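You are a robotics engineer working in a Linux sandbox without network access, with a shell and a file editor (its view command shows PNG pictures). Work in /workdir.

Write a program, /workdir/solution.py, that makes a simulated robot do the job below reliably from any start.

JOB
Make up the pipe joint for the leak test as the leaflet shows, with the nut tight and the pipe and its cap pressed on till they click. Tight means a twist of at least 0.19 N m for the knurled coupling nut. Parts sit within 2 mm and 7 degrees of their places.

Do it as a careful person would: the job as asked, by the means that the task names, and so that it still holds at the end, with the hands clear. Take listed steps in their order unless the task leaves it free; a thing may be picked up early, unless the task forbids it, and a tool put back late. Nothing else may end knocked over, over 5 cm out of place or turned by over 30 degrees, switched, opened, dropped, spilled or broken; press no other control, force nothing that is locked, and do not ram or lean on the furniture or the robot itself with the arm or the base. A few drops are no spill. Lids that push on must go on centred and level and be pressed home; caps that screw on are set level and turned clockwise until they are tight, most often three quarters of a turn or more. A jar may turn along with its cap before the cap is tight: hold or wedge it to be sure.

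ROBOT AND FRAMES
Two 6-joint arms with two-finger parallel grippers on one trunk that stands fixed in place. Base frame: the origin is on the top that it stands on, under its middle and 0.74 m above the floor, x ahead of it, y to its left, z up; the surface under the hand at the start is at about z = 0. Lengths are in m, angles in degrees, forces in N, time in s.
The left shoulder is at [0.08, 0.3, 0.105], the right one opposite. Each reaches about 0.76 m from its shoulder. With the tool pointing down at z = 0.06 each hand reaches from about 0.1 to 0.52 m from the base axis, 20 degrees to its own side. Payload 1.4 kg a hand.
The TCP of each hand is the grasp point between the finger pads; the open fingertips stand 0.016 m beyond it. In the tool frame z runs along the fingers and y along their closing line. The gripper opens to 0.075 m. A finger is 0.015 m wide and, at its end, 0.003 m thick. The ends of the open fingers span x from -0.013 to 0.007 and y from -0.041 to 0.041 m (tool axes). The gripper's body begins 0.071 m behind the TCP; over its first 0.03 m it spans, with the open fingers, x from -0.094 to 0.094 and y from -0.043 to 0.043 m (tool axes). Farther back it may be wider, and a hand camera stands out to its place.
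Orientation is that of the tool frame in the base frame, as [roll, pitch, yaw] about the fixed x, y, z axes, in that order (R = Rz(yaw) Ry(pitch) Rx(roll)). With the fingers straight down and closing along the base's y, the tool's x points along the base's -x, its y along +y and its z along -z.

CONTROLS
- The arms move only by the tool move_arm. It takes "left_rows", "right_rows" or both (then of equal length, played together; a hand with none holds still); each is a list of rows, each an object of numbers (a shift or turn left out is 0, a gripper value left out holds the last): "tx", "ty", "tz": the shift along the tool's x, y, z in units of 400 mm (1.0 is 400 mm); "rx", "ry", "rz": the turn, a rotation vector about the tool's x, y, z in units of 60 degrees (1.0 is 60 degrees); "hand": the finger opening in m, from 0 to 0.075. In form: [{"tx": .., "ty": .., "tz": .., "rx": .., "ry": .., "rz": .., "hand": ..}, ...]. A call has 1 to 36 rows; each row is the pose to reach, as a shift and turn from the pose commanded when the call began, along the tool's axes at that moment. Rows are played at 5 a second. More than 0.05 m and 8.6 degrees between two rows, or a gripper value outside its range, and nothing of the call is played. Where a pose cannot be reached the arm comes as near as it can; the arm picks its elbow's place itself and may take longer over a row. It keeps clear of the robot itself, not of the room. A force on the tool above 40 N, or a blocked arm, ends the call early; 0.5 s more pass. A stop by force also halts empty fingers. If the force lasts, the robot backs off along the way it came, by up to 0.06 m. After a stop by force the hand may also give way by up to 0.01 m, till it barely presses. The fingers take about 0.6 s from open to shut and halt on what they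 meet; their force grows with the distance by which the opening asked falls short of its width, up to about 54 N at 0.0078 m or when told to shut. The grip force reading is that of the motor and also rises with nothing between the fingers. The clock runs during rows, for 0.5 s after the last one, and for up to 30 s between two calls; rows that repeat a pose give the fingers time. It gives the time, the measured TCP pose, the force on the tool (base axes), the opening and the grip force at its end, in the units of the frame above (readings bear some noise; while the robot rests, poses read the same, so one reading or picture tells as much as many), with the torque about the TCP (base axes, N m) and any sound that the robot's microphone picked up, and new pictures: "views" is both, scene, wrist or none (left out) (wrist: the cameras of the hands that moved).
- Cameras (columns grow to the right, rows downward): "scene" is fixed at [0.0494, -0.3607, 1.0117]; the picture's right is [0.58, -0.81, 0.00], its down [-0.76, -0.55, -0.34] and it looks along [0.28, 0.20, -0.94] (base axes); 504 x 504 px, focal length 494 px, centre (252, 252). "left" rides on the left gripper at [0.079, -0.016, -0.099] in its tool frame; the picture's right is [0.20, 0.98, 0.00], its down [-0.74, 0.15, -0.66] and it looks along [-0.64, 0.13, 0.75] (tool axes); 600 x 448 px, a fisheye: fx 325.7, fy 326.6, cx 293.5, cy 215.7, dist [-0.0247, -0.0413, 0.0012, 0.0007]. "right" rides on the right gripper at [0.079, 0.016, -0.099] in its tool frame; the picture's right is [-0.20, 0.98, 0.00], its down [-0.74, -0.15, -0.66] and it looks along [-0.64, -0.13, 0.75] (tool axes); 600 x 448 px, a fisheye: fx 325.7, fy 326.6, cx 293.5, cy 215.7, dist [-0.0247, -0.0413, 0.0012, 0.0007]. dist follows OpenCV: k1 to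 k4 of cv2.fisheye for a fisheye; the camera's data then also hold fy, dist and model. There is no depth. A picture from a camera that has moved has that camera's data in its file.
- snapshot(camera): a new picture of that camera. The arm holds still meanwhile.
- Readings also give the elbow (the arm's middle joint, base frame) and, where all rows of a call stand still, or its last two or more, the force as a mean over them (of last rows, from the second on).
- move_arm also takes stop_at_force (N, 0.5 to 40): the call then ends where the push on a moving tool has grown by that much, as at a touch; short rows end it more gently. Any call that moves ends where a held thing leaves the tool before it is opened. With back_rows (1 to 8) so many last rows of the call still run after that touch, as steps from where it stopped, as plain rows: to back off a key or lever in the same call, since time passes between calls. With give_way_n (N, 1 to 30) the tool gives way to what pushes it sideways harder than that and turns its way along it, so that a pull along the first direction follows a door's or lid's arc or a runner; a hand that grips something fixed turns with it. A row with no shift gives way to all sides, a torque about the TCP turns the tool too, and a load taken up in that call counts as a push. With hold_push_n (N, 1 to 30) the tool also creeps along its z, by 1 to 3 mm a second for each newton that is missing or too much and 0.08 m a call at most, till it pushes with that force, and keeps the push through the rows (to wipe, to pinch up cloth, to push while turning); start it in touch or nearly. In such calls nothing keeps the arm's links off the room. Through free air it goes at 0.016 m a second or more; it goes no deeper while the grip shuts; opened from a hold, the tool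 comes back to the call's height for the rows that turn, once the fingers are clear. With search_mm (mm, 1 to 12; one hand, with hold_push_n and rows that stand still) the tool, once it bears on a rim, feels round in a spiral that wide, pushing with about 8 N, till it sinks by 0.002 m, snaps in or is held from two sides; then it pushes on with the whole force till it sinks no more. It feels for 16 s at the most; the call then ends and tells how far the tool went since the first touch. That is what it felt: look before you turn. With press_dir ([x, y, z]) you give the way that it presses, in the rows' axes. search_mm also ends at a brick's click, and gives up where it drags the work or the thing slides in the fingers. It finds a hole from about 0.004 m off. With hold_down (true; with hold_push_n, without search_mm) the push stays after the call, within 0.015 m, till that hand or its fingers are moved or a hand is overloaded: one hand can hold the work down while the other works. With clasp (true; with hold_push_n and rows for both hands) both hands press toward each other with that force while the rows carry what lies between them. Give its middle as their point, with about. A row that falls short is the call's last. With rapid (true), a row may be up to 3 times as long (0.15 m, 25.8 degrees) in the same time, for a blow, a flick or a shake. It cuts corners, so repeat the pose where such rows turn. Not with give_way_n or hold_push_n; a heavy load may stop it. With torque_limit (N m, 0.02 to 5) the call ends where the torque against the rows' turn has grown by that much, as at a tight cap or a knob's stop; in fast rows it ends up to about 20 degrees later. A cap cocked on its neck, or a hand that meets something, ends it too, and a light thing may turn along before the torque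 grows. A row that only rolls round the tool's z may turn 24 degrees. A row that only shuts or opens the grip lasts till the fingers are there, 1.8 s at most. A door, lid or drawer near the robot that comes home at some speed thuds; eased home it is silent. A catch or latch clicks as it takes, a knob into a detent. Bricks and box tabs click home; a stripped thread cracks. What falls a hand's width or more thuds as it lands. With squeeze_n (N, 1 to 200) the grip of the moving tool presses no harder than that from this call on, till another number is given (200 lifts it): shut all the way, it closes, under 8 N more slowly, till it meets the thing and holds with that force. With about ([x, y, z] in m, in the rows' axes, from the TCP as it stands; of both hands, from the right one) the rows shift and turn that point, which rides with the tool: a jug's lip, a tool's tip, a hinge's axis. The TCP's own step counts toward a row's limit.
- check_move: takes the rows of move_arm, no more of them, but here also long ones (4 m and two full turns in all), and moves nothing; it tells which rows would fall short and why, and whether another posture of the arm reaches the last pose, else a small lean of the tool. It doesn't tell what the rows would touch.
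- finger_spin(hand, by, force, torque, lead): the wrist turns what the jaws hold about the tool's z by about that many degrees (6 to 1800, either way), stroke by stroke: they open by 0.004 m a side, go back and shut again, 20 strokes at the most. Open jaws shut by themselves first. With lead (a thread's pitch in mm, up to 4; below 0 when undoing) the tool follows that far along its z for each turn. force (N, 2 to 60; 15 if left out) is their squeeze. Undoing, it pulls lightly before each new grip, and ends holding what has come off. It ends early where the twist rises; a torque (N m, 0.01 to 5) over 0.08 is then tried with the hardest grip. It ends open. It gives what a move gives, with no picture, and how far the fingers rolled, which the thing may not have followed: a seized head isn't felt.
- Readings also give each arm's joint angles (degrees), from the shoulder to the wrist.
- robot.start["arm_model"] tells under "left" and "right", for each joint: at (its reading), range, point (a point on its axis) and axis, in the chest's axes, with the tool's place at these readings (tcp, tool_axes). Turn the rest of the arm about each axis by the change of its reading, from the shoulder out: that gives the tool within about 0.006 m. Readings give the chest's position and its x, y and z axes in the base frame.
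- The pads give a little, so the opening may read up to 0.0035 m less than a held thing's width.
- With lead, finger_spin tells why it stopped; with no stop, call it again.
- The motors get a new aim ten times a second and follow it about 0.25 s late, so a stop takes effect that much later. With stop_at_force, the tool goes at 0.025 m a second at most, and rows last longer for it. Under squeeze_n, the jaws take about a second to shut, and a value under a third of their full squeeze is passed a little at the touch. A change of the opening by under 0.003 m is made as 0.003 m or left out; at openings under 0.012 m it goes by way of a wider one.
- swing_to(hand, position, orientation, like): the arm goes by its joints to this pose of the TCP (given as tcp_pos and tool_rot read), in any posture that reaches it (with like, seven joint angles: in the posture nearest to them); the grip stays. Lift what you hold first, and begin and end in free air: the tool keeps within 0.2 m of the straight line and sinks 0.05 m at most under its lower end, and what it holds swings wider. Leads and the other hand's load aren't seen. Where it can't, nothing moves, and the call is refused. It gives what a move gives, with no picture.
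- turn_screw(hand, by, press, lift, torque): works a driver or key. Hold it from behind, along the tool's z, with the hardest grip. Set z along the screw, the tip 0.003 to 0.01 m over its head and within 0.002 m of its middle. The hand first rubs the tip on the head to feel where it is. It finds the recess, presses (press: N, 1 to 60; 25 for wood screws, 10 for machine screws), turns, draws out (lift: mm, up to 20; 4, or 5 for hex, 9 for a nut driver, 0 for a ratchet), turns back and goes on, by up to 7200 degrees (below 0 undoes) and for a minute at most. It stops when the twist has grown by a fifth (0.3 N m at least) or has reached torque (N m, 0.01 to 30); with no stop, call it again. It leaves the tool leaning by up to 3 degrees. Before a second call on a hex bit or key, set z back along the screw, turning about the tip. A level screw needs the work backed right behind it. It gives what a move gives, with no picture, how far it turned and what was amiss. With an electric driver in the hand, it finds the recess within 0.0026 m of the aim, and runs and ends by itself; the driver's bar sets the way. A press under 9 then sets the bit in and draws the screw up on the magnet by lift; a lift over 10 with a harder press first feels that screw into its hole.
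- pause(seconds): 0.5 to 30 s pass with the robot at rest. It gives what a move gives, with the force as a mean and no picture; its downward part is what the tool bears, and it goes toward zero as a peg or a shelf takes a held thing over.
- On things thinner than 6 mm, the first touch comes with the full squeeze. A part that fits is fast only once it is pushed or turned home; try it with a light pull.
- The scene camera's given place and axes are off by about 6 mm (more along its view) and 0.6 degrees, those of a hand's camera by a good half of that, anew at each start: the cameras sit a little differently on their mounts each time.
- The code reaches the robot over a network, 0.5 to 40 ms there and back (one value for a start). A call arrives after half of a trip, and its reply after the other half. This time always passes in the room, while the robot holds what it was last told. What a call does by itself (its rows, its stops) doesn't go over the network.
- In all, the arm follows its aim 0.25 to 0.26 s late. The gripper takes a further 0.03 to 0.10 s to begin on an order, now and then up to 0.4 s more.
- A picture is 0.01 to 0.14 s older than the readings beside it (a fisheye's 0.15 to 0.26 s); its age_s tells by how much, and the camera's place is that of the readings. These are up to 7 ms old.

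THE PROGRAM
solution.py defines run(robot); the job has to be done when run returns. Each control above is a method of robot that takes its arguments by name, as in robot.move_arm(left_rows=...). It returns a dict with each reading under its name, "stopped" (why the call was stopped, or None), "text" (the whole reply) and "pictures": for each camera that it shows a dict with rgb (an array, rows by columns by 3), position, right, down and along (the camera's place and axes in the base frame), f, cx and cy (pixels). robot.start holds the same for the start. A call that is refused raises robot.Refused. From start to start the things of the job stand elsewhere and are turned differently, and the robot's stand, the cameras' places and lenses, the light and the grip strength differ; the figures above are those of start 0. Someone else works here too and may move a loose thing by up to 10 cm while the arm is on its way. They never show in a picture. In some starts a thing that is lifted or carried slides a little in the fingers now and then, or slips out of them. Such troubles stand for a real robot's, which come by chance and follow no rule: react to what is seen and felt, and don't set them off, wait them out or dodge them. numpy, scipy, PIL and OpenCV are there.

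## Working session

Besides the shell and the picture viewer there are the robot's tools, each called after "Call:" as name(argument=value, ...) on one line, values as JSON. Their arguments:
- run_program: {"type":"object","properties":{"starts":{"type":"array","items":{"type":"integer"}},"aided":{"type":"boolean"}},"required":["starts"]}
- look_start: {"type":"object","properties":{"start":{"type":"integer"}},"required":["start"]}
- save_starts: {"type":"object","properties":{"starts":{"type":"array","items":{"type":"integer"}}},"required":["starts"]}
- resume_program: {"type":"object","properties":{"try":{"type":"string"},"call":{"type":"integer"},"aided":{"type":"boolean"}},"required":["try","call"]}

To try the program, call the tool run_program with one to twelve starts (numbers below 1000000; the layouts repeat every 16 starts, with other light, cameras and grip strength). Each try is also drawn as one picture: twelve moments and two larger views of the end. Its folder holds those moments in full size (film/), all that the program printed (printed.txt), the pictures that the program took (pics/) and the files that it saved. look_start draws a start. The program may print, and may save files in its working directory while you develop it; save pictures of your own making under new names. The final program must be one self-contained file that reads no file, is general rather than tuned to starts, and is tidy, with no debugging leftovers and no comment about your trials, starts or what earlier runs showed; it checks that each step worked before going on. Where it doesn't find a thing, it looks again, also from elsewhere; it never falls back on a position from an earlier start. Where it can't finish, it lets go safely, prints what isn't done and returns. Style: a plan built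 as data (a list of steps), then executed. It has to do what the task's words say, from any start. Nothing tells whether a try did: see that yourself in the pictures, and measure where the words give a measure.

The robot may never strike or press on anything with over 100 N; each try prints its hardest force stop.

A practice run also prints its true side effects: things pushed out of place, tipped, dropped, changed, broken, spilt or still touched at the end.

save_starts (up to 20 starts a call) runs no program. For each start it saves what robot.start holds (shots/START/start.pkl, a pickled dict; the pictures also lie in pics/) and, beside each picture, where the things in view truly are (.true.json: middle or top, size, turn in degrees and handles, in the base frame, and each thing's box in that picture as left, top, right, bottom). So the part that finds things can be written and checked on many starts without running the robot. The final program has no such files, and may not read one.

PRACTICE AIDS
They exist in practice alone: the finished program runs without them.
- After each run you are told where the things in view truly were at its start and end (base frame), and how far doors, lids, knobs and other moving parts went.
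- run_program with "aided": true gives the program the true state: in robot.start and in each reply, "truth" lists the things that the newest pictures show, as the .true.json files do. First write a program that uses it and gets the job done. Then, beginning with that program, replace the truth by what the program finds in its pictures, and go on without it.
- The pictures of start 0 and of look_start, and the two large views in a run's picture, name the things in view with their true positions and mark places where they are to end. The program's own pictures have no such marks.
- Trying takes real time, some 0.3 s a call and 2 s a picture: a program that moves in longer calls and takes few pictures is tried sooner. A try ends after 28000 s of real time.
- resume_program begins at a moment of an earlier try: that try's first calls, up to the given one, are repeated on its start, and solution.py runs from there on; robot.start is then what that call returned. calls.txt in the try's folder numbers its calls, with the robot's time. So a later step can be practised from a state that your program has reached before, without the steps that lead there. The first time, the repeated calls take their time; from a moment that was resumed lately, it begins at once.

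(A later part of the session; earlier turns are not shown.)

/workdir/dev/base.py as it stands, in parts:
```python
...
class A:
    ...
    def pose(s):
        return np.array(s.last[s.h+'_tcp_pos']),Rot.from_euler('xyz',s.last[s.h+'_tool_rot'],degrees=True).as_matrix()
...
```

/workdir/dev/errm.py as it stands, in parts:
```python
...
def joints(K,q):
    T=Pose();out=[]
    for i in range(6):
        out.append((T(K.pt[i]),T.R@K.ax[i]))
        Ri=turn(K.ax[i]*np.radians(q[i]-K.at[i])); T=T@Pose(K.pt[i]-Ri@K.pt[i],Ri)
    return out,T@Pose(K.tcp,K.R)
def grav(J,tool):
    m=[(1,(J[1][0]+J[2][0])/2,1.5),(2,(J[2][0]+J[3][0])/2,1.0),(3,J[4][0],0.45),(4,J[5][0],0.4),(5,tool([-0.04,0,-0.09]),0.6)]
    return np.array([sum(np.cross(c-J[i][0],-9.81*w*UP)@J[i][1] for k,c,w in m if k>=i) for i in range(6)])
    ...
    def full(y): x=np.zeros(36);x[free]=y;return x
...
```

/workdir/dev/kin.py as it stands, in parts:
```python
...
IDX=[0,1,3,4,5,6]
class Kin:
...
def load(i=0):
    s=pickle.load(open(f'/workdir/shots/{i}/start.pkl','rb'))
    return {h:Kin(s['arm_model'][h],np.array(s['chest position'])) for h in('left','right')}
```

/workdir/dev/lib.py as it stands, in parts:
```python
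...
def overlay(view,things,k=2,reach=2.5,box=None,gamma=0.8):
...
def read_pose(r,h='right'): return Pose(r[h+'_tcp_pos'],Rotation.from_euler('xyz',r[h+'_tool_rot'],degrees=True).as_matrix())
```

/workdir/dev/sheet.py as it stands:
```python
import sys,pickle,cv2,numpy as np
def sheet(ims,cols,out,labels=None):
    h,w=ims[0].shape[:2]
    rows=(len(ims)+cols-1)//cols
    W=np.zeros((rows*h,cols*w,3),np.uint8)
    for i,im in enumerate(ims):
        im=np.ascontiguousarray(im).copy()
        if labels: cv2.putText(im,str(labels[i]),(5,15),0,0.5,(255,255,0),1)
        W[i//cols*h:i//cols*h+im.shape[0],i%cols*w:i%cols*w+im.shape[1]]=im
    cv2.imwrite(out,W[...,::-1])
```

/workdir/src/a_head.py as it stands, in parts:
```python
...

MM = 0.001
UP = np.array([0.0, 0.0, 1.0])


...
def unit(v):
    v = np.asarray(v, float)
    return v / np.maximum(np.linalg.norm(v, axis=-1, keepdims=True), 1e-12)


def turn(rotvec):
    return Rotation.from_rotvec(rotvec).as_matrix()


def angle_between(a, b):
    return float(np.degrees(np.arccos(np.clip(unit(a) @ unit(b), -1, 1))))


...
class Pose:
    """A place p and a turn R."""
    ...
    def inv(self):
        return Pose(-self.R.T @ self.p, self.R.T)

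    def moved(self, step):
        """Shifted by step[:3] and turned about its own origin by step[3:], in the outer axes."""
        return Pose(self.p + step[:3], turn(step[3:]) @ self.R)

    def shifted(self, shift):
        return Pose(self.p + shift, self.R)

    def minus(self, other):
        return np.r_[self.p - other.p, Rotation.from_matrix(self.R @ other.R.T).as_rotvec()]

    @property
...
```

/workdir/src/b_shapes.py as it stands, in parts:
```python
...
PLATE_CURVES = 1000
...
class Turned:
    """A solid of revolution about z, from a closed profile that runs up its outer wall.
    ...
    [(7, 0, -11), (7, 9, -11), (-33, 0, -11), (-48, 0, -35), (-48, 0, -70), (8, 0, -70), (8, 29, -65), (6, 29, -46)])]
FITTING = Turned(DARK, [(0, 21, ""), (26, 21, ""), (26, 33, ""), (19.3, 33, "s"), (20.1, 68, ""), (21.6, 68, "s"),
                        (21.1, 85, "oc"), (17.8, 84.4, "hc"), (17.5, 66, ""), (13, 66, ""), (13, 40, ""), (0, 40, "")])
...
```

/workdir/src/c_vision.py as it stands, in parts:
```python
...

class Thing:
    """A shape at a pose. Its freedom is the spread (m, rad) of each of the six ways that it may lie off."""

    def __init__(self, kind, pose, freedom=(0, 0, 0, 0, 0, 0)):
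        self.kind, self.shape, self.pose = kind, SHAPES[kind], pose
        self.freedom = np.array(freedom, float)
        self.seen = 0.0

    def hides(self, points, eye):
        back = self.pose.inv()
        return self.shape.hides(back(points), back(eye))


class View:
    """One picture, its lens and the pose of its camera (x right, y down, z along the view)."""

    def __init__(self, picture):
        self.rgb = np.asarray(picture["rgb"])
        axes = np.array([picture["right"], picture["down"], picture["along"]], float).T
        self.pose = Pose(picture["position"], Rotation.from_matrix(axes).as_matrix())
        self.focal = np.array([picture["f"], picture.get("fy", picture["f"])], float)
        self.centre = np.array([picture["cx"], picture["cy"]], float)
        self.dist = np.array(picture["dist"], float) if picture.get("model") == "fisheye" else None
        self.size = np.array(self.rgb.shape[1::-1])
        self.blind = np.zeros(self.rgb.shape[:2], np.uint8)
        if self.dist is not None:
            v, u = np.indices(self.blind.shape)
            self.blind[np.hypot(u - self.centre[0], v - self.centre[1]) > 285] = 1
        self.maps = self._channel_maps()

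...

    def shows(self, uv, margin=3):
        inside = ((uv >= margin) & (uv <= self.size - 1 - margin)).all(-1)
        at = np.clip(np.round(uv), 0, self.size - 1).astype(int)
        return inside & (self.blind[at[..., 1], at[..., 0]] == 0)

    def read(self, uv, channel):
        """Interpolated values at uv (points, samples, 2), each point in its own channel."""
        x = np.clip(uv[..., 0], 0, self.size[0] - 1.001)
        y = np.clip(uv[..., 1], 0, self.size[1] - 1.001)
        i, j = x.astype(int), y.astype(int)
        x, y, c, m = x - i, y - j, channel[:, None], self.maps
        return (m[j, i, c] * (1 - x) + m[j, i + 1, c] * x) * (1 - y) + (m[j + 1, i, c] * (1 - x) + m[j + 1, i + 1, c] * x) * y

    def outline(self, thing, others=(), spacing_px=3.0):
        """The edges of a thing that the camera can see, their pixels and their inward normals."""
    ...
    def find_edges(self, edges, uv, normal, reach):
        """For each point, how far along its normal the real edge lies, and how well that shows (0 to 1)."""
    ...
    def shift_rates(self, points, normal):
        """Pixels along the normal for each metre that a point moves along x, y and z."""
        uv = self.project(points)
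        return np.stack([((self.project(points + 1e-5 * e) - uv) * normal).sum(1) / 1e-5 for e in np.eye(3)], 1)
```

View /workdir/start0/pics/000_scene.png

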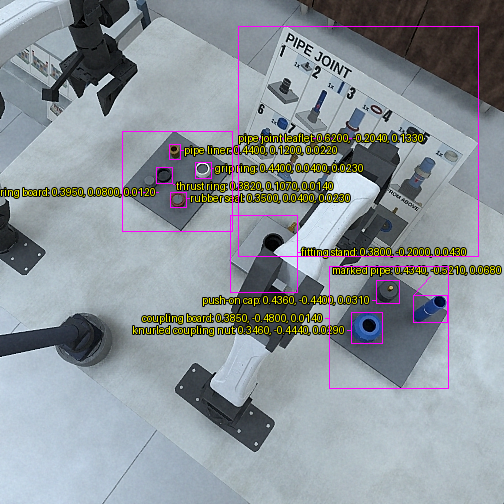

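View /workdir/start0/pics/000_right.png

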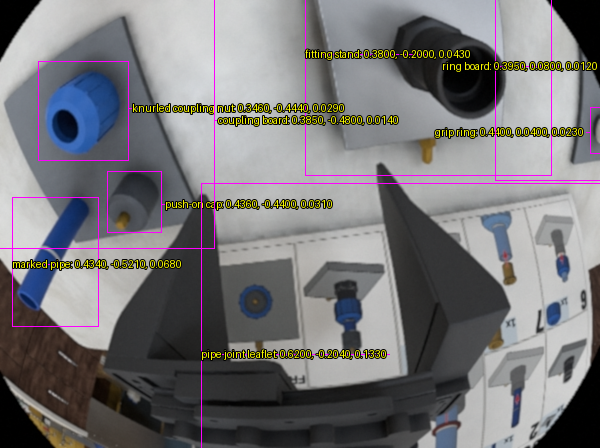

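```bash
cd /workdir/dev; python - <<'E'
import re
s=open('../src/b_shapes.py').read()
s=s.replace('FITTING = Turned(','''LEFT_TIP = [(5.0, -43.67, 1.52), (5.0, -40.56, 19.16), (4.0, -37.92, 19.15), (-1.95, -37.5, 18.69),
            (-5.86, -37.5, 17.91), (-10.43, -37.5, 13.48)]
RIGHT_TIP = [(-12.0, 38.8, 24.62), (-2.0, 38.42, 23.18), (4.0, 38.07, 20.54), (5.0, 40.36, 19.53), (5.0, 43.88, -0.56)]
FITTING = Turned(''',1)
open('../src/b_shapes.py','w').write(s)
s=open('../src/a_head.py').read()
s=s.replace('''    return Rotation.from_rotvec(rotvec).as_matrix()
''','''    return cv2.Rodrigues(np.array(rotvec, float))[0]
''')
open('../src/a_head.py','w').write(s)
E
cat > t2.py <<'E'
from errm import *
for run in ('004_start1','004_start7','003_start3'):
    st=int(run.split('start')[1])%16
    s=pickle.load(open(f'../shots/{st}/start.pkl','rb'));K=Kin(s['arm_model']['right'],np.array(s['chest position']))
    L=[l for l in pickle.load(open(f'../runs/{run}/log.pkl','rb')) if l[1]=='move_arm' and 'right_rows' in l[2]]
    P0=read_pose(s); print(run,P0.p,s['right_tool_rot'],len(L))
    def chain(y):
        C=P0.moved(y*[MM,MM,MM,.01,.01,.01]);out=[];qp=np.array(s['right_joint angles'])[IDX];lean=np.zeros(6)
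        for l in L:
            if l[3]['stopped']: break
            row=l[2]['right_rows'][-1]
            C=C@Pose(np.array([row.get(k,0) for k in('tx','ty','tz')])*.4,turn(np.radians(60)*np.array([row.get(k,0) for k in('rx','ry','rz')])))
            q=np.array(l[3]['right_joint angles'])[IDX];J,tool=joints(K,q);M=read_pose(l[3])
            Jm=np.array([np.r_[np.cross(a,M.p-p),a] for p,a in J]).T
            dq=np.degrees(np.linalg.solve(Jm,M.minus(C)))
            out.append((dq,q-qp,grav(J,tool),M.minus(C),q));qp=q
        return out
    def res(y,show=False):
        o=chain(y);dq=np.array([a[0] for a in o]);d=np.tanh(np.array([a[1] for a in o])/.3);g=np.array([a[2] for a in o]);R=[]
        for j in range(6):
            A=np.c_[d[:,j],g[:,j]];c=np.linalg.lstsq(A,dq[:,j],rcond=None)[0];R.append(dq[:,j]-A@c)
            if show: print(' j',j,c,'rms',R[-1].std().round(3))
        if show:
            for a in o[:14]: print('  ',a[0],a[1].round(1),(a[3]*[1e3,1e3,1e3,57,57,57]).round(1))
        return np.concatenate(R)
    r=least_squares(res,np.zeros(6),loss='soft_l1',f_scale=.1);print(P0.p+r.x[:3]*MM,r.x);res(r.x,True)
E
python t2.py
```

```text
004_start1 [ 0.21 -0.52  0.12] [-179.4, -0.4, -179.9] 44
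[ 0.21 -0.52  0.12] [-0.56 -0.3   0.08  0.12  0.52  0.23]
 j 0 [-0.18  0.  ] rms 3.403
 j 1 [-1.26  0.09] rms 4.74
 j 2 [-1.39 -0.13] rms 5.828
 j 3 [-0.49 -0.23] rms 0.996
 j 4 [-0.01  1.15] rms 0.314
 j 5 [   -4.79 -7883.21] rms 36.171
   [ 0.17  0.04  0.54 -0.39  0.12  0.24] [ -7.   -6.2 -10.5   8.3 -12.   -6.1] [ 0.4  0.4 -2.5  0.1  0.2 -0.1]
   [-0.05 -0.39  0.49 -0.25  0.1   0.04] [72.3 -4.3  4.1 -6.5 11.6 54.1] [-0.8 -0.8 -0.6 -0.  -0.2 -0.1]
   [ 0.01 -0.75  0.92 -0.32  0.3   0.06] [ 0.   9.7  0.1 -4.4 -0.1  0. ] [-2.4 -1.6 -0.6 -0.2 -0.2 -0.1]
   [-0.01 -0.52  0.21 -0.24  0.38 -0.06] [ -0.1  21.2 -19.4   7.7  -0.1  -0.2] [ 0.4 -1.2  2.  -0.2 -0.6  0. ]
   [ 0.09  0.36 -0.43  0.22  0.33  0.03] [  0.1 -23.1  30.2 -31.   -0.1   0.4] [ 1.1 -0.1  0.1 -0.3  0.1 -0.1]
   [ 0.13  0.17 -0.03  0.21  0.21  0.19] [-0.1 -9.6 11.2 -2.  -0.1 -0.1] [-0.7 -0.  -0.9 -0.2  0.3 -0.1]
   [ 0.04 -0.39  0.72 -0.98  0.1   0.16] [-0.1  8.2 -9.9  0.5  0.1 -0.1] [ 0.7  0.3 -0.7  0.2 -0.6 -0.1]
   [-0.43 -0.6   0.95 -0.92 -0.29 -0.32] [ 3.3  0.5 -0.6  1.1  1.1  2.8] [ 0.2 -2.  -0.9  0.3 -0.5 -0. ]
   [ 0.25 -0.28  0.3  -0.46  0.37  0.09] [-2.6  0.4 -0.8  0.5 -0.5 -2.5] [ 0.4  0.6  0.4 -0.1 -0.5  0. ]
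   [ 0.21 -0.14 -0.16 -0.08  0.5   0.02] [-4.4  0.   0.   0.  -2.  -3.9] [ 1.   0.   1.7 -0.3 -0.5 -0. ]
   [-0.31  0.19 -0.67  0.33 -0.09 -0.23] [ 3.2  0.   0.1 -0.1  0.8  3.2] [ 2.  -1.2  2.3  0.  -0.1 -0.1]
   [-0.05 -0.43  0.42 -0.54  0.25  0.31] [  2.6  12.6 -16.7  21.7  -6.6 -46.9] [ 0.5 -0.8  0.5 -0.  -0.5 -0.4]
   [ 0.07  0.01 -0.13 -0.25 -0.23 -0.39] [-3.7  1.1 -1.7  1.1 14.2 94.2] [ 1.1  1.2  0.6  0.3 -0.3  0.5]
   [ 0.39  0.8  -0.5   0.18  0.8   0.25] [  2.5 -54.5  60.5 -48.5  -5.4 -46.3] [ 1.2 -0.1 -0.2 -0.5  0.3 -0.4]
004_start7 [ 0.19 -0.53  0.12] [-179.5, -0.2, -180.0] 44
[ 0.17 -0.52  0.13] [-18.7    9.99   4.78   0.87   6.83  -8.26]
 j 0 [-0.58  0.  ] rms 3.299
 j 1 [-1.29  0.04] rms 5.327
 j 2 [-0.96  0.02] rms 6.25
 j 3 [-0.66 -0.96] rms 1.813
 j 4 [ -0.07 -14.63] rms 0.681
 j 5 [    -5.65 -41201.01] rms 34.46
   [-0.49  1.51 -0.17 -2.37 -3.65 -4.74] [ -7.9  -4.9 -12.3   9.8 -12.8  -6.8] [ 13.8 -10.7  -5.3  -0.3  -3.6   4.6]
   [ 1.42 -5.71  4.6  -2.39  0.72 -3.63] [ 81.1 -14.4  12.6  -5.9  12.5  59.5] [-11.2  -4.   -1.5  -0.3  -3.8   4.7]
   [ 1.99 -4.96  4.09 -2.72  1.34 -3.06] [ 0.   9.8  1.3 -5.9  0.1  0.1] [-8.  -0.8  1.1 -0.5 -4.   4.7]
   [ 2.38 -4.98  4.62 -3.62  1.84 -2.28] [ -0.3  19.2 -12.3   2.7  -0.2  -0.1] [-7.   2.6  3.7 -0.4 -4.4  4.6]
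   [ 1.85 -3.95  3.26 -2.4   0.62 -3.11] [  0.1 -21.6  23.  -25.    0.1   0.2] [-6.5  3.   3.3 -0.6 -3.5  4.4]
   [ 1.29 -3.7   3.56 -3.13  0.29 -3.7 ] [ 0.  -9.7 10.3 -1.7 -0.2 -0.3] [-3.1  0.9 -1.3 -0.6 -3.7  4.5]
   [ 1.97 -4.82  4.45 -3.51  0.55 -3.16] [ 0.   7.5 -8.3  0.3  0.1  0. ] [-7.4  3.4  1.7 -0.4 -4.3  4.6]
   [ 1.86 -4.86  4.65 -3.53  0.6  -3.51] [ 4.   1.5 -1.3  0.6  1.5  3.5] [-8.1  1.8  1.2 -0.3 -4.1  4.8]
   [ 1.72 -4.03  3.67 -3.23  0.41 -3.51] [-3.9  0.2 -0.3  0.1 -1.3 -3.3] [-4.9  3.3  2.4 -0.5 -4.   4.7]
   [ 1.85 -3.77  3.38 -2.93  0.34 -3.28] [-4.2 -0.4  0.5  0.  -1.7 -3.8] [-4.6  4.6  2.2 -0.7 -3.7  4.7]
   [ 1.25 -4.35  4.   -3.12  0.01 -3.96] [ 3.3 -0.5  0.5 -0.4  1.   2.9] [-6.1  1.2  1.7 -0.4 -3.9  4.8]
   [ 2.21 -5.12  5.04 -3.34  1.8  -2.11] [  3.1  13.4 -15.7  20.3  -6.7 -45.7] [-8.6  1.4  1.9 -0.5 -4.2  4. ]
   [ 2.27 -4.67  4.32 -3.85  1.29 -2.87] [-4.1  1.1 -1.2  0.6 14.4 93.3] [-7.2  4.1  2.8 -0.3 -4.1  4.9]
   [-0.92  1.2  -0.94  0.24 -0.44 -0.86] [  3.4 -52.6  47.6 -33.7  -3.3 -41.4] [ 2.8 -1.9  1.7 -0.5  0.4  0. ]
003_start3 [ 0.18 -0.53  0.12] [-179.5, -0.2, -180.0] 79
[ 0.18 -0.53  0.12] [ 0.07  0.14  0.05  0.05 -0.04 -0.09]
 j 0 [-0.17  0.  ] rms 0.184
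 j 1 [-0.15 -0.02] rms 0.331
 j 2 [-0.47  0.  ] rms 0.488
 j 3 [-0.3  -0.01] rms 0.283
 j 4 [-0.01  0.7 ] rms 0.334
 j 5 [ -0.09 278.1 ] rms 0.209
   [ 0.38  0.45  0.02 -0.12  0.53  0.43] [ -7.6  -5.2  -9.4   7.8 -12.8  -6.6] [ 0.7 -0.5 -1.9  0.2  0.6 -0.1]
   [-0.   -0.32  0.11  0.7  -0.16  0.21] [ 87.1 -15.7   9.6 -11.8  12.7  61.5] [-3.7 -1.  -0.1  0.   0.5 -0.1]
   [ 0.29 -0.16  0.05  0.71  0.08  0.51] [-0.3  1.1 -0.2 -0.8 -0.1 -0.1] [-3.6 -0.2 -0.4 -0.1  0.6 -0.2]
   [-0.09  0.18 -0.44  0.36  0.02 -0.06] [ -0.7  -2.2  12.8 -11.2  -0.3  -0.9] [ 0.4 -0.4  1.3 -0.1  0.1 -0. ]
   [-0.16  0.17 -0.22  0.05 -0.06 -0.44] [ 0.3 -0.5  0.8  0.   0.   0.2] [ 1.  -0.5  0.5 -0.1 -0.1  0.3]
   [-0.35  0.02 -0.31  0.18 -0.2  -0.3 ] [-0.1 -0.5  6.8 -6.1 -0.1  0.5] [ 0.9 -0.8  1.4  0.1 -0.1  0. ]
   [-0.29 -0.08 -0.33  0.21 -0.27 -0.03] [ 0.2  0.   0.1 -0.2  0.   0. ] [ 0.6 -0.2  1.9  0.3 -0.1 -0.1]
   [-0.29 -0.56  0.49 -0.04 -0.23 -0.09] [ -0.1  22.9 -19.7  21.9   0.1  -0.2] [-1.7 -1.4  0.3  0.3 -0.  -0.2]
   [-0.28 -0.34  0.45 -0.11 -0.23 -0.14] [ 0.1  0.8 -1.   0.3  0.   0. ] [-1.2 -1.2 -0.4  0.2  0.1 -0.1]
   [-0.35  0.21 -0.35  0.33 -0.18 -0.22] [  0.  -36.8  25.8 -28.9   0.2  -0.1] [ 0.5 -1.   0.7 -0.1  0.2 -0.1]
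   [-0.08  0.21 -0.35  0.43  0.07 -0.28] [ 0.3 -0.6  0.7 -0.2  0.2  0.1] [-0.  -0.8  0.5 -0.3  0.2  0.1]
   [-0.03 -0.12  0.41 -0.3   0.02 -0.07] [ -0.4  16.3 -25.4  23.7  -0.6   0.1] [ 0.  -0.2 -1.4 -0.  -0.   0. ]
   [ 0.17 -0.2   0.46 -0.27 -0.04  0.01] [ 0.1  0.1 -0.1  0.   0.   0. ] [-0.8  0.6 -1.4  0.   0.   0.2]
   [ 0.12 -0.15  0.34 -0.19  0.03  0.15] [-0.2  0.2 -0.2  0.  -0.1  0. ] [-0.6  0.4 -1.   0.   0.  -0. ]
```

```bash
cd /workdir/src; python - <<'E'
s=open('a_head.py').read()
s=s.replace('''MM = 0.001
''','''MM = 0.001
DEG = np.pi / 180
''')
s=s.replace('''        return np.r_[self.p - other.p, Rotation.from_matrix(self.R @ other.R.T).as_rotvec()]
''','''        return np.concatenate([self.p - other.p, rotvec(self.R @ other.R.T)])
''')
s=s.replace('''def angle_between(''','''def rotvec(R):
    sine = np.array([R[2, 1] - R[1, 2], R[0, 2] - R[2, 0], R[1, 0] - R[0, 1]]) / 2
    size, cosine = np.linalg.norm(sine), (np.trace(R) - 1) / 2
    if cosine < -0.99:
        return Rotation.from_matrix(R).as_rotvec()
    return sine * np.arctan2(size, cosine) / max(size, 1e-12)


def angle_between(''',1)
s=s.replace('''def turn(rotvec):
    return cv2.Rodrigues(np.array(rotvec, float))[0]''','''def turn(vector):
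    return cv2.Rodrigues(np.array(vector, float))[0]''')
s+='''

def hinge(point, vector):
    """A turn by a rotation vector about a point."""
    R = turn(vector)
    return Pose(point - R @ point, R)


def lever(arm):
    """Takes a small shift and turn of one point to those of a point that lies arm away on the same body."""
    x, y, z = arm
    matrix = np.eye(6)
    matrix[:3, 3:] = [[0, z, -y], [-z, 0, x], [y, -x, 0]]
    return matrix


def twice(R):
    matrix = np.zeros((6, 6))
    matrix[:3, :3] = matrix[3:, 3:] = R
    return matrix


def spread(across, up, tilt, yaw=0.001):
    """Standard deviations, given in mm and degrees, for the six ways that a thing may lie off."""
    return np.r_[np.array([across, across, up]) * MM, np.array([tilt, tilt, yaw]) * DEG]
'''
open('a_head.py','w').write(s)
s=open('c_vision.py').read()
a=s.index('class Thing:');b=s.index('class View:')
s=s[:a]+'''class Thing:
    """A shape at a pose: in the base frame, or in the tool frame while it is held.

    It was expected at its first pose, give or take doubt (six standard deviations, about the pivot).
    """

    def __init__(self, kind, pose, doubt=spread(0.001, 0.001, 0.001), held=False, pivot=None):
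        self.kind, self.shape, self.held = kind, SHAPES[kind], held
        self.pose = self.expected = pose
        self.firmness = lever((pose.p if pivot is None else pivot) - pose.p) / np.asarray(doubt)[:, None]
        self.match = self.support = 0.0

    def at(self, pose):
        return Thing(self.kind, pose)

    def hides(self, points, eye):
        back = self.pose.inv()
        return self.shape.hides(back(points), back(eye))


'''+s[b:]
s=s.replace('''    def shows(self, uv, margin=3):''','''    def blind_to_hand(self, opening, mount):
        """Marks the pixels that the gripper covers."""
        self.hand = np.zeros_like(self.blind)
        for side in (-1, 1):
            for hull in FINGER_HULLS:
                corners = (hull + [0, opening / 2, 0]) * [1, side, 1]
                pixels = np.round(self.pixels(mount.inv()(corners))).astype(np.int32)
                cv2.fillConvexPoly(self.hand, cv2.convexHull(pixels), 1)
        self.hand[int(self.centre[1]) + 120:] = 1
        self.blind |= cv2.dilate(self.hand, np.ones((13, 13), np.uint8))

    def shows(self, uv, margin=3):''')
open('c_vision.py','w').write(s)
E
cd ../dev; cat > t3.py <<'E'
from lib import *
out=[];ims=[]
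for i in range(36):
    s=pickle.load(open(f'../shots/{i}/start.pkl','rb'));v=View(s['pictures']['right']);M0=read_pose(s).inv()@v.pose;v.pose=M0
    t=Thing('fingertips',Pose());prior=np.diag(1/spread(3,3,.35,.35)**2)
    best=None
    for dx in(-4,0,4):
      for dy in (-4,0,4):
        v.pose=M0.shifted(M0.R@[dx*MM,dy*MM,0])
        for reach in(8,6,4,3,2,2):
            e,uv,n=v.outline(t);sft,w=v.find_edges(e,uv,n,reach);G=v.shift_rates(e.point,n);J=-np.c_[G,np.cross(e.point-v.pose.p,G)];d=np.zeros(6)
            for it in range(4):
                ww=w/(1+((sft-J@d)/(reach/3))**2)/(reach/2)**2/4
                d=np.linalg.solve(J.T@(J*ww[:,None])+prior,J.T@(ww*sft)-prior@v.pose.minus(M0))
            v.pose=v.pose.moved(d)
        q=(w*(abs(sft)<1)).mean()
        if best is None or q>best[0]: best=(q,v.pose)
    q,v.pose=best
    tip=(M0@v.pose.inv())([0,0,.012])-[0,0,.012]
    print(i,round(q,2),tip*1000,np.degrees(v.pose.minus(M0)[3:]),M0.p*1000);out.append(np.r_[q,tip*1000])
    if i<12: ims.append(overlay(v,[t],box=(150,120,450,300),k=1.6))
out=np.array(out);print(np.median(out,0),out.mean(0),out.std(0))
sheet(ims,3,'../pics/tips.png')
E
python t3.py
```

```text
0 0.98 [-2.26 -1.82 -2.95] [-0.1   0.12 -0.02] [ 78.32  16.31 -97.93]
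1 1.0 [ 1.15  3.73 -0.83] [ 0.1  -0.    0.04] [ 78.96  16.11 -98.23]
2 1.0 [ 0.46  3.39 -1.4 ] [0.08 0.02 0.03] [ 79.47  16.34 -98.  ]
3 0.91 [0.22 1.72 0.73] [ 0.08 -0.02 -0.02] [ 79.84  16.55 -97.97]
4 1.0 [-0.46  2.58  1.75] [ 0.09 -0.01  0.02] [ 78.93  16.1  -97.74]
5 1.0 [ 3.04  2.57 -2.1 ] [ 0.05 -0.02  0.01] [ 79.78  16.08 -97.72]
6 0.96 [-1.72 -4.79  2.06] [-0.03  0.01 -0.16] [ 79.34  16.85 -97.84]
7 0.96 [ 0.44 -2.19 -2.02] [-0.05  0.03 -0.09] [ 78.54  16.75 -97.98]
8 0.67 [-5.72 -0.23  0.47] [ 0.04  0.12 -0.01] [ 79.07  16.71 -97.97]
9 0.98 [0.36 1.85 0.92] [ 0.04 -0.02  0.03] [ 78.68  15.82 -98.23]
10 0.84 [-0.2  -0.5   2.79] [ 0.02 -0.04 -0.01] [ 79.05  15.82 -97.73]
11 1.0 [ 5.64 -1.67 -1.75] [-0.05 -0.09 -0.11] [ 79.36  16.3  -98.18]
12 1.0 [-1.31 -3.98  3.67] [-0.03 -0.04 -0.12] [ 78.17  16.79 -98.05]
13 1.0 [ 6.68  0.48 -2.31] [-0.04 -0.1  -0.03] [ 78.86  17.04 -98.07]
14 1.0 [ 0.41  3.5  -4.82] [0.01 0.09 0.09] [ 79.22  16.89 -98.28]
15 0.88 [-2.93 -0.78 -2.11] [-0.    0.12 -0.03] [ 79.19  16.81 -97.97]
16 0.96 [ 1.26  1.5  -4.78] [-0.01  0.08  0.02] [ 79.42  16.14 -97.83]
17 0.96 [-1.75 -2.55 -3.08] [-0.09  0.11 -0.05] [ 78.95  16.01 -97.72]
18 1.0 [ 3.04  1.9  -0.71] [ 0.05 -0.06 -0.01] [ 79.47  16.83 -98.2 ]
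19 1.0 [ 3.97  0.62 -1.59] [ 0.01 -0.06 -0.05] [ 78.64  15.84 -98.07]
20 1.0 [ 3.58 -0.61  4.03] [ 0.04 -0.15 -0.08] [ 80.43  16.6  -97.34]
21 0.98 [-0.96 -0.72 -2.3 ] [-0.06  0.07 -0.02] [ 78.79  16.17 -98.23]
22 1.0 [-1.69  0.29 -0.72] [-0.03  0.06  0.02] [ 79.65  16.45 -98.23]
23 0.94 [0.49 0.93 0.24] [ 0.09 -0.01 -0.07] [ 79.34  16.74 -98.37]
24 0.76 [0.01 1.49 1.31] [ 0.11 -0.01 -0.06] [ 79.17  15.9  -98.37]
25 0.99 [ 3.06 -0.11 -4.38] [-0.05  0.02 -0.02] [ 79.57  16.23 -97.72]
26 0.5 [ 1.78 -0.7   0.53] [-0.   -0.05 -0.02] [ 79.45  16.12 -97.93]
27 0.96 [0.04 0.88 1.14] [ 0.09 -0.01 -0.07] [ 79.66  15.93 -97.5 ]
28 0.98 [ 3.28  0.55 -1.32] [ 0.04 -0.04 -0.07] [ 79.07  16.28 -98.45]
29 1.0 [-0.9  -0.25  2.43] [-0.01 -0.03  0.03] [ 78.46  16.85 -97.87]
30 0.96 [ 0.75 -0.45 -1.96] [ 0.01  0.02 -0.07] [ 78.62  16.69 -98.38]
31 0.66 [-0.06 -3.27  0.4 ] [-0.06  0.   -0.08] [ 78.89  15.81 -97.89]
32 1.0 [0.67 0.64 1.49] [ 0.05 -0.03 -0.04] [ 79.32  16.44 -98.13]
33 1.0 [ 1.87  2.77 -1.87] [ 0.06 -0.    0.02] [ 79.26  16.61 -98.23]
34 1.0 [-0.26 -1.19 -3.87] [-0.1   0.08 -0.01] [ 79.37  16.04 -98.  ]
35 0.78 [ 3.91  2.39 -1.54] [ 0.04 -0.06  0.03] [ 79.37  16.61 -98.07]
[ 0.98  0.42  0.38 -1.08] [ 0.93  0.72  0.22 -0.68] [0.12 2.42 2.05 2.26]
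```

```bash
cd /workdir/src; python - <<'E'
s=open('b_shapes.py').read()
a=s.index('LEFT_TIP = ');b=s.index('FITTING = Turned(')
s=s[:a]+'''LEFT_TIP = [(5.6, -43.67, 0.8), (5.6, -40.56, 18.5), (4.6, -37.92, 18.45), (-1.35, -37.5, 18.0),
            (-5.26, -37.5, 17.2), (-9.83, -37.5, 12.8)]
RIGHT_TIP = [(-11.4, 38.8, 23.9), (-1.4, 38.42, 22.5), (4.6, 38.07, 19.85), (5.6, 40.36, 18.8), (5.6, 43.88, -1.3)]
'''+s[b:]
open('b_shapes.py','w').write(s)
E
cat > d_belief.py <<'E'


# ---------------------------------------------------------------- where the hand and the things truly are

JOINTS = [0, 1, 3, 4, 5, 6]
# What lies between the readings and the truth: each joint's offset, its sag under gravity (per N m)
# and its play; the base's shift and lean; the camera's shift and turn on its mount.
ERROR_MEAN = np.r_[np.zeros(6), np.array([0, 0.1, 0.07, 0.4, 0.2, 0]) * DEG,
                   np.array([-0.15, -0.06, -0.06, -0.08, -0.08, -0.08]) * DEG,
                   np.array([12, 0, -5]) * MM, np.array([0, -0.8, 0]) * DEG, np.zeros(6)]
ERROR_DOUBT = np.r_[np.array([0.001, 1.2, 1.2, 4, 3, 4]) * DEG, np.array([0.001, 0.1, 0.1, 0.4, 0.3, 0.001]) * DEG,
                    np.full(6, 0.12 * DEG), spread(0.001, 5, 0.5), spread(3, 3, 0.35, 0.35)]
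ERRORS = len(ERROR_MEAN)
SLACK = spread(0.5, 0.5, 0.15, 0.15)


class Chain:
    """The arm's six joints as its model gives them."""

    def __init__(self, model, chest):
        self.at, self.range = (np.radians(model[key])[JOINTS] for key in ("at", "range"))
        self.points = np.array(model["point"])[JOINTS] + chest
        self.axes = unit(np.array(model["axis"])[JOINTS])
        self.tool = Pose(np.array(model["tcp"]) + chest, Rotation.from_matrix(np.array(model["tool_axes"]).T).as_matrix())

    def frames(self, q):
        """A point on each joint's axis, the axes, and the tool."""
        link, points, axes = Pose(), [], []
        for point, axis, angle in zip(self.points, self.axes, q - self.at):
            points.append(link(point))
            axes.append(link.R @ axis)
            link = link @ hinge(point, axis * angle)
        return np.array(points), np.array(axes), link @ self.tool

    def solve(self, goal, q, margin=2 * DEG):
        """Joint angles near q that put the tool at goal, and by how much (m) they miss."""
        weight = np.r_[1, 1, 1, 0.15, 0.15, 0.15]
        low, high = self.range[:, 0] + margin, self.range[:, 1] - margin
        for _ in range(30):
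            points, axes, tool = self.frames(q)
            miss = goal.minus(tool) * weight
            if np.linalg.norm(miss) < 1e-5:
                break
            rates = joint_rates(points, axes, tool.p) * weight[:, None]
            step = np.linalg.solve(rates.T @ rates + 1e-5 * np.eye(6), rates.T @ miss)
            q = np.clip(q + step / max(1, np.abs(step).max() / 0.4), low, high)
        return q, float(np.linalg.norm(miss))


def joint_rates(points, axes, at):
    return np.hstack([np.cross(axes, at - points), axes]).T


class Posture:
    """The arm at joint angles q, with the tool as it is read and the side of its play that each joint leans on."""

    def __init__(self, chain, q, lean, tool=None):
        self.q, self.lean = q, lean
        self.points, self.axes, modelled = chain.frames(q)
        self.tool = tool or modelled
        p = self.points
        centres = np.array([p[0], (p[1] + p[2]) / 2, (p[2] + p[3]) / 2, p[4], p[5], modelled([-0.04, 0, -0.09])])
        weights = -9.81 * np.array([0, 1.5, 1.0, 0.45, 0.4, 0.6])[:, None] * UP
        gravity = [np.cross(centres[i:] - p[i], weights[i:]).sum(0) @ self.axes[i] for i in range(6)]
        self.bends = np.hstack([np.eye(6), np.diag(gravity), np.diag(lean)])

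    def error(self, errors):
        """Takes the tool as it is read to where it truly is."""
        total = Pose(errors[18:21], turn(errors[21:24]))
        for point, axis, angle in zip(self.points, self.axes, self.bends @ errors[:18]):
            total = total @ hinge(point, axis * angle)
        return total


class Shot:
    """What one picture told: for each thing, its pose in the camera's frame and how firmly that is known."""

    def __init__(self, posture, slack_doubt):
        self.posture, self.slack_doubt = posture, slack_doubt
        self.slack = np.zeros(6)
        self.sightings = {}


class Belief:
    """A least-squares fit of the arm's errors and the things' poses to all pictures so far."""

    def __init__(self, mount):
        self.given_mount = mount
        self.errors = ERROR_MEAN.copy()
        self.shots, self.things = [], []
        self.covariance, self.slot = np.diag(ERROR_DOUBT ** 2), {}

    @property
    def mount(self):
        return self.given_mount.moved(self.errors[24:])

    def tool_of(self, shot):
        return (shot.posture.error(self.errors) @ shot.posture.tool).moved(shot.slack)

    def doubt(self, thing):
        i = self.slot.get(thing)
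        return np.full(6, np.inf) if i is None else np.sqrt(np.diag(self.covariance)[i:i + 6])

    def _terms(self, shot, robust):
        """The shot's rows of the fit: the columns they use, their rates (slack last) and their misses."""
        tool, posture = self.tool_of(shot), shot.posture
        camera = tool @ self.mount
        rates = np.zeros((6, ERRORS + 6))
        rates[:, :18] = joint_rates(posture.points, posture.axes, posture.tool(self.mount.p)) @ posture.bends
        rates[:, 18:24] = lever(camera.p)
        rates[:, 24:ERRORS] = twice(tool.R)
        rates[:, ERRORS:] = lever(camera.p - tool.p)
        in_hand = np.zeros_like(rates)
        in_hand[:, 24:ERRORS] = np.eye(6)
        things = [thing for thing in shot.sightings if thing in self.slot]
        A, b = np.zeros((6 * len(things) + 6, ERRORS + 6 * len(things) + 6)), []
        for k, thing in enumerate(things):
            seen, firmness, target = shot.sightings[thing]
            eye, eye_rates = (self.mount, in_hand) if thing.held else (camera, rates)
            miss = target - firmness @ (eye.inv() @ thing.pose).minus(seen)
            weight = (1 + miss @ miss / 16) ** -0.5 if robust else 1
            own = weight * firmness @ twice(eye.R.T)
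            through_eye = -own @ lever(thing.pose.p - eye.p) @ eye_rates
            rows = slice(6 * k, 6 * k + 6)
            A[rows, :ERRORS], A[rows, -6:] = through_eye[:, :ERRORS], through_eye[:, ERRORS:]
            A[rows, ERRORS + 6 * k:ERRORS + 6 * k + 6] = own
            b.append(weight * miss)
        A[-6:, -6:] = np.diag(1 / shot.slack_doubt)
        columns = np.concatenate([np.arange(ERRORS)] + [self.slot[thing] + np.arange(6) for thing in things])
        return columns, A, np.concatenate(b + [-shot.slack / shot.slack_doubt])

    def _add(self, H, g, shot, robust):
        """Adds the shot to the normal equations with its slack eliminated; returns how to get that back."""
        columns, A, b = self._terms(shot, robust)
        N, n = A.T @ A, A.T @ b
        gain = np.linalg.solve(N[-6:, -6:], np.c_[N[-6:, :-6], n[-6:]])
        H[np.ix_(columns, columns)] += N[:-6, :-6] - N[:-6, -6:] @ gain[:, :-1]
        g[columns] += n[:-6] - N[:-6, -6:] @ gain[:, -1]
        return lambda step: gain[:, -1] - gain[:, :-1] @ step[columns]

    def _past(self):
        self.slot = {thing: ERRORS + 6 * k for k, thing in enumerate(self.things)}
        size = ERRORS + 6 * len(self.things)
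        H, g = np.zeros((size, size)), np.zeros(size)
        H[:ERRORS, :ERRORS] = np.diag(ERROR_DOUBT ** -2.0)
        g[:ERRORS] = (ERROR_MEAN - self.errors) / ERROR_DOUBT ** 2
        for thing, i in self.slot.items():
            block = thing.firmness.T @ thing.firmness
            H[i:i + 6, i:i + 6] = block
            g[i:i + 6] = block @ thing.expected.minus(thing.pose)
        return H, g, [(shot, self._add(H, g, shot, True)) for shot in self.shots]

    def _step(self, step):
        self.errors = self.errors + step[:ERRORS]
        for thing, i in self.slot.items():
            thing.pose = thing.pose.moved(step[i:i + 6])

    def settle(self, rounds=1):
        for _ in range(rounds):
            H, g, slacks = self._past()
            self.covariance = np.linalg.inv(H)
            step = self.covariance @ g
            self._step(step)
            for shot, slack_step in slacks:
                shot.slack = shot.slack + slack_step(step)

    def in_view(self, shot, view, things):
        """Sets the view's camera, and returns a stand-in for each thing at its place in the base frame."""
        tool = self.tool_of(shot)
        view.pose = tool @ self.mount
        return {thing: thing.at(tool @ thing.pose if thing.held else thing.pose) for thing in things}

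    def fit(self, shot, view, things, reaches, hiding=()):
        """Draws the things' outlines onto the picture's edges, seeking these over ever fewer pixels."""
        if shot in self.shots:
            self.shots.remove(shot)
        self.things += [thing for thing in things if thing not in self.things]
        past, pull, _ = self._past()
        for reach in reaches:
            placed = self.in_view(shot, view, list(things) + list(hiding))
            shot.sightings = {}
            for thing in things:
                sighting = view.sight(placed[thing], placed.values(), reach, thing.held)
                thing.match, thing.support = placed[thing].match, placed[thing].support
                if sighting and (reach > 3 or thing.match > 0.3):
                    shot.sightings[thing] = sighting
            H, g = past.copy(), pull.copy()
            slack_step = self._add(H, g, shot, False)
            step = np.linalg.solve(H, g)
            pull = pull - past @ step
            self._step(step)
            shot.slack = shot.slack + slack_step(step)
        self.shots.append(shot)
        self.settle()
        self.in_view(shot, view, ())

    def forget(self, thing):
        if thing in self.things:
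            self.things.remove(thing)
            self.settle()
E
python - <<'E'
s=open('/workdir/src/c_vision.py').read()
s+='''
    def sight(self, thing, others, reach, held=False):
        """Measures a thing against its edges: (pose in the camera's frame, firmness, firmness times the shift seen).

        Sets the thing's match (the share of its visible outline that lies on an edge) and support (in points).
        """
        self.blind = self.rim if held else self.rim | self.hand
        edges, uv, normal = self.outline(thing, others)
        thing.match = thing.support = 0.0
        if len(uv) < 10:
            return None
        shift, weight = self.find_edges(edges, uv, normal, reach)
        rates = self.shift_rates(edges.point, normal)
        J = np.c_[rates @ self.pose.R, np.cross(edges.point - thing.pose.p, rates) @ self.pose.R]
        curves, index = np.unique(edges.curve, return_inverse=True)
        member = np.eye(len(curves))[index]
        scale = np.linalg.norm(rates, axis=1) @ member / member.sum(0)
        bias = np.hypot(0.2, scale * np.where(curves >= PLATE_CURVES, 0.35 * MM, 0.1 * MM))
        J = np.c_[J, member]
        loose = reach / scale.mean() * np.r_[np.ones(3), np.full(3, 1 / max(thing.shape.radius, thing.shape.height))]
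        prior = np.diag(np.r_[loose, bias] ** -2.0)
        step = np.zeros(J.shape[1])
        for _ in range(4):
            w = weight / (1 + ((shift - J @ step) / (reach / 3)) ** 2) / (0.35 * reach) ** 2
            H, g = J.T @ (J * w[:, None]), J.T @ (w * shift)
            step = np.linalg.solve(H + prior, g)
        thing.support = float((np.minimum(2 * weight, 1) * (np.abs(shift) < 1.2)).sum())
        thing.match = thing.support / len(uv)
        gain = np.linalg.solve((H + prior)[6:, 6:], np.c_[H[6:, :6], g[6:]])
        values, vectors = np.linalg.eigh(H[:6, :6] - H[:6, 6:] @ gain[:, :6])
        root = np.sqrt(np.maximum(values, 1e-6))
        target = vectors.T @ (g[:6] - H[:6, 6:] @ gain[:, 6]) / root * (values > 1e-3)
        return self.pose.inv() @ thing.pose, root[:, None] * vectors.T, target
'''
s=s.replace('''        self.blind = np.zeros(self.rgb.shape[:2], np.uint8)
        if self.dist is not None:
            v, u = np.indices(self.blind.shape)
            self.blind[np.hypot(u - self.centre[0], v - self.centre[1]) > 285] = 1
''','''        v, u = np.indices(self.rgb.shape[:2])
        self.rim = (np.hypot(u - self.centre[0], v - self.centre[1]) > 285).astype(np.uint8)
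        self.hand, self.blind = np.zeros_like(self.rim), self.rim
''')
s=s.replace('''        self.hand = np.zeros_like(self.blind)
        for side''','''        self.hand = np.zeros_like(self.rim)
        for side''')
s=s.replace('''        self.blind |= cv2.dilate(self.hand, np.ones((13, 13), np.uint8))
''','''        self.hand = cv2.dilate(self.hand, np.ones((13, 13), np.uint8))
        self.blind = self.rim | self.hand
''')
open('/workdir/src/c_vision.py','w').write(s)
E
cd ../dev; python - <<'E'
from lib import *
ims=[]
for i in range(36):
    s=pickle.load(open(f'../shots/{i}/start.pkl','rb'));ims.append(cv2.resize(s['pictures']['right']['rgb'],None,fx=.45,fy=.45,interpolation=cv2.INTER_AREA))
sheet(ims,6,'../pics/all.png',list(range(36)))
E
```

```text
(no output)
```

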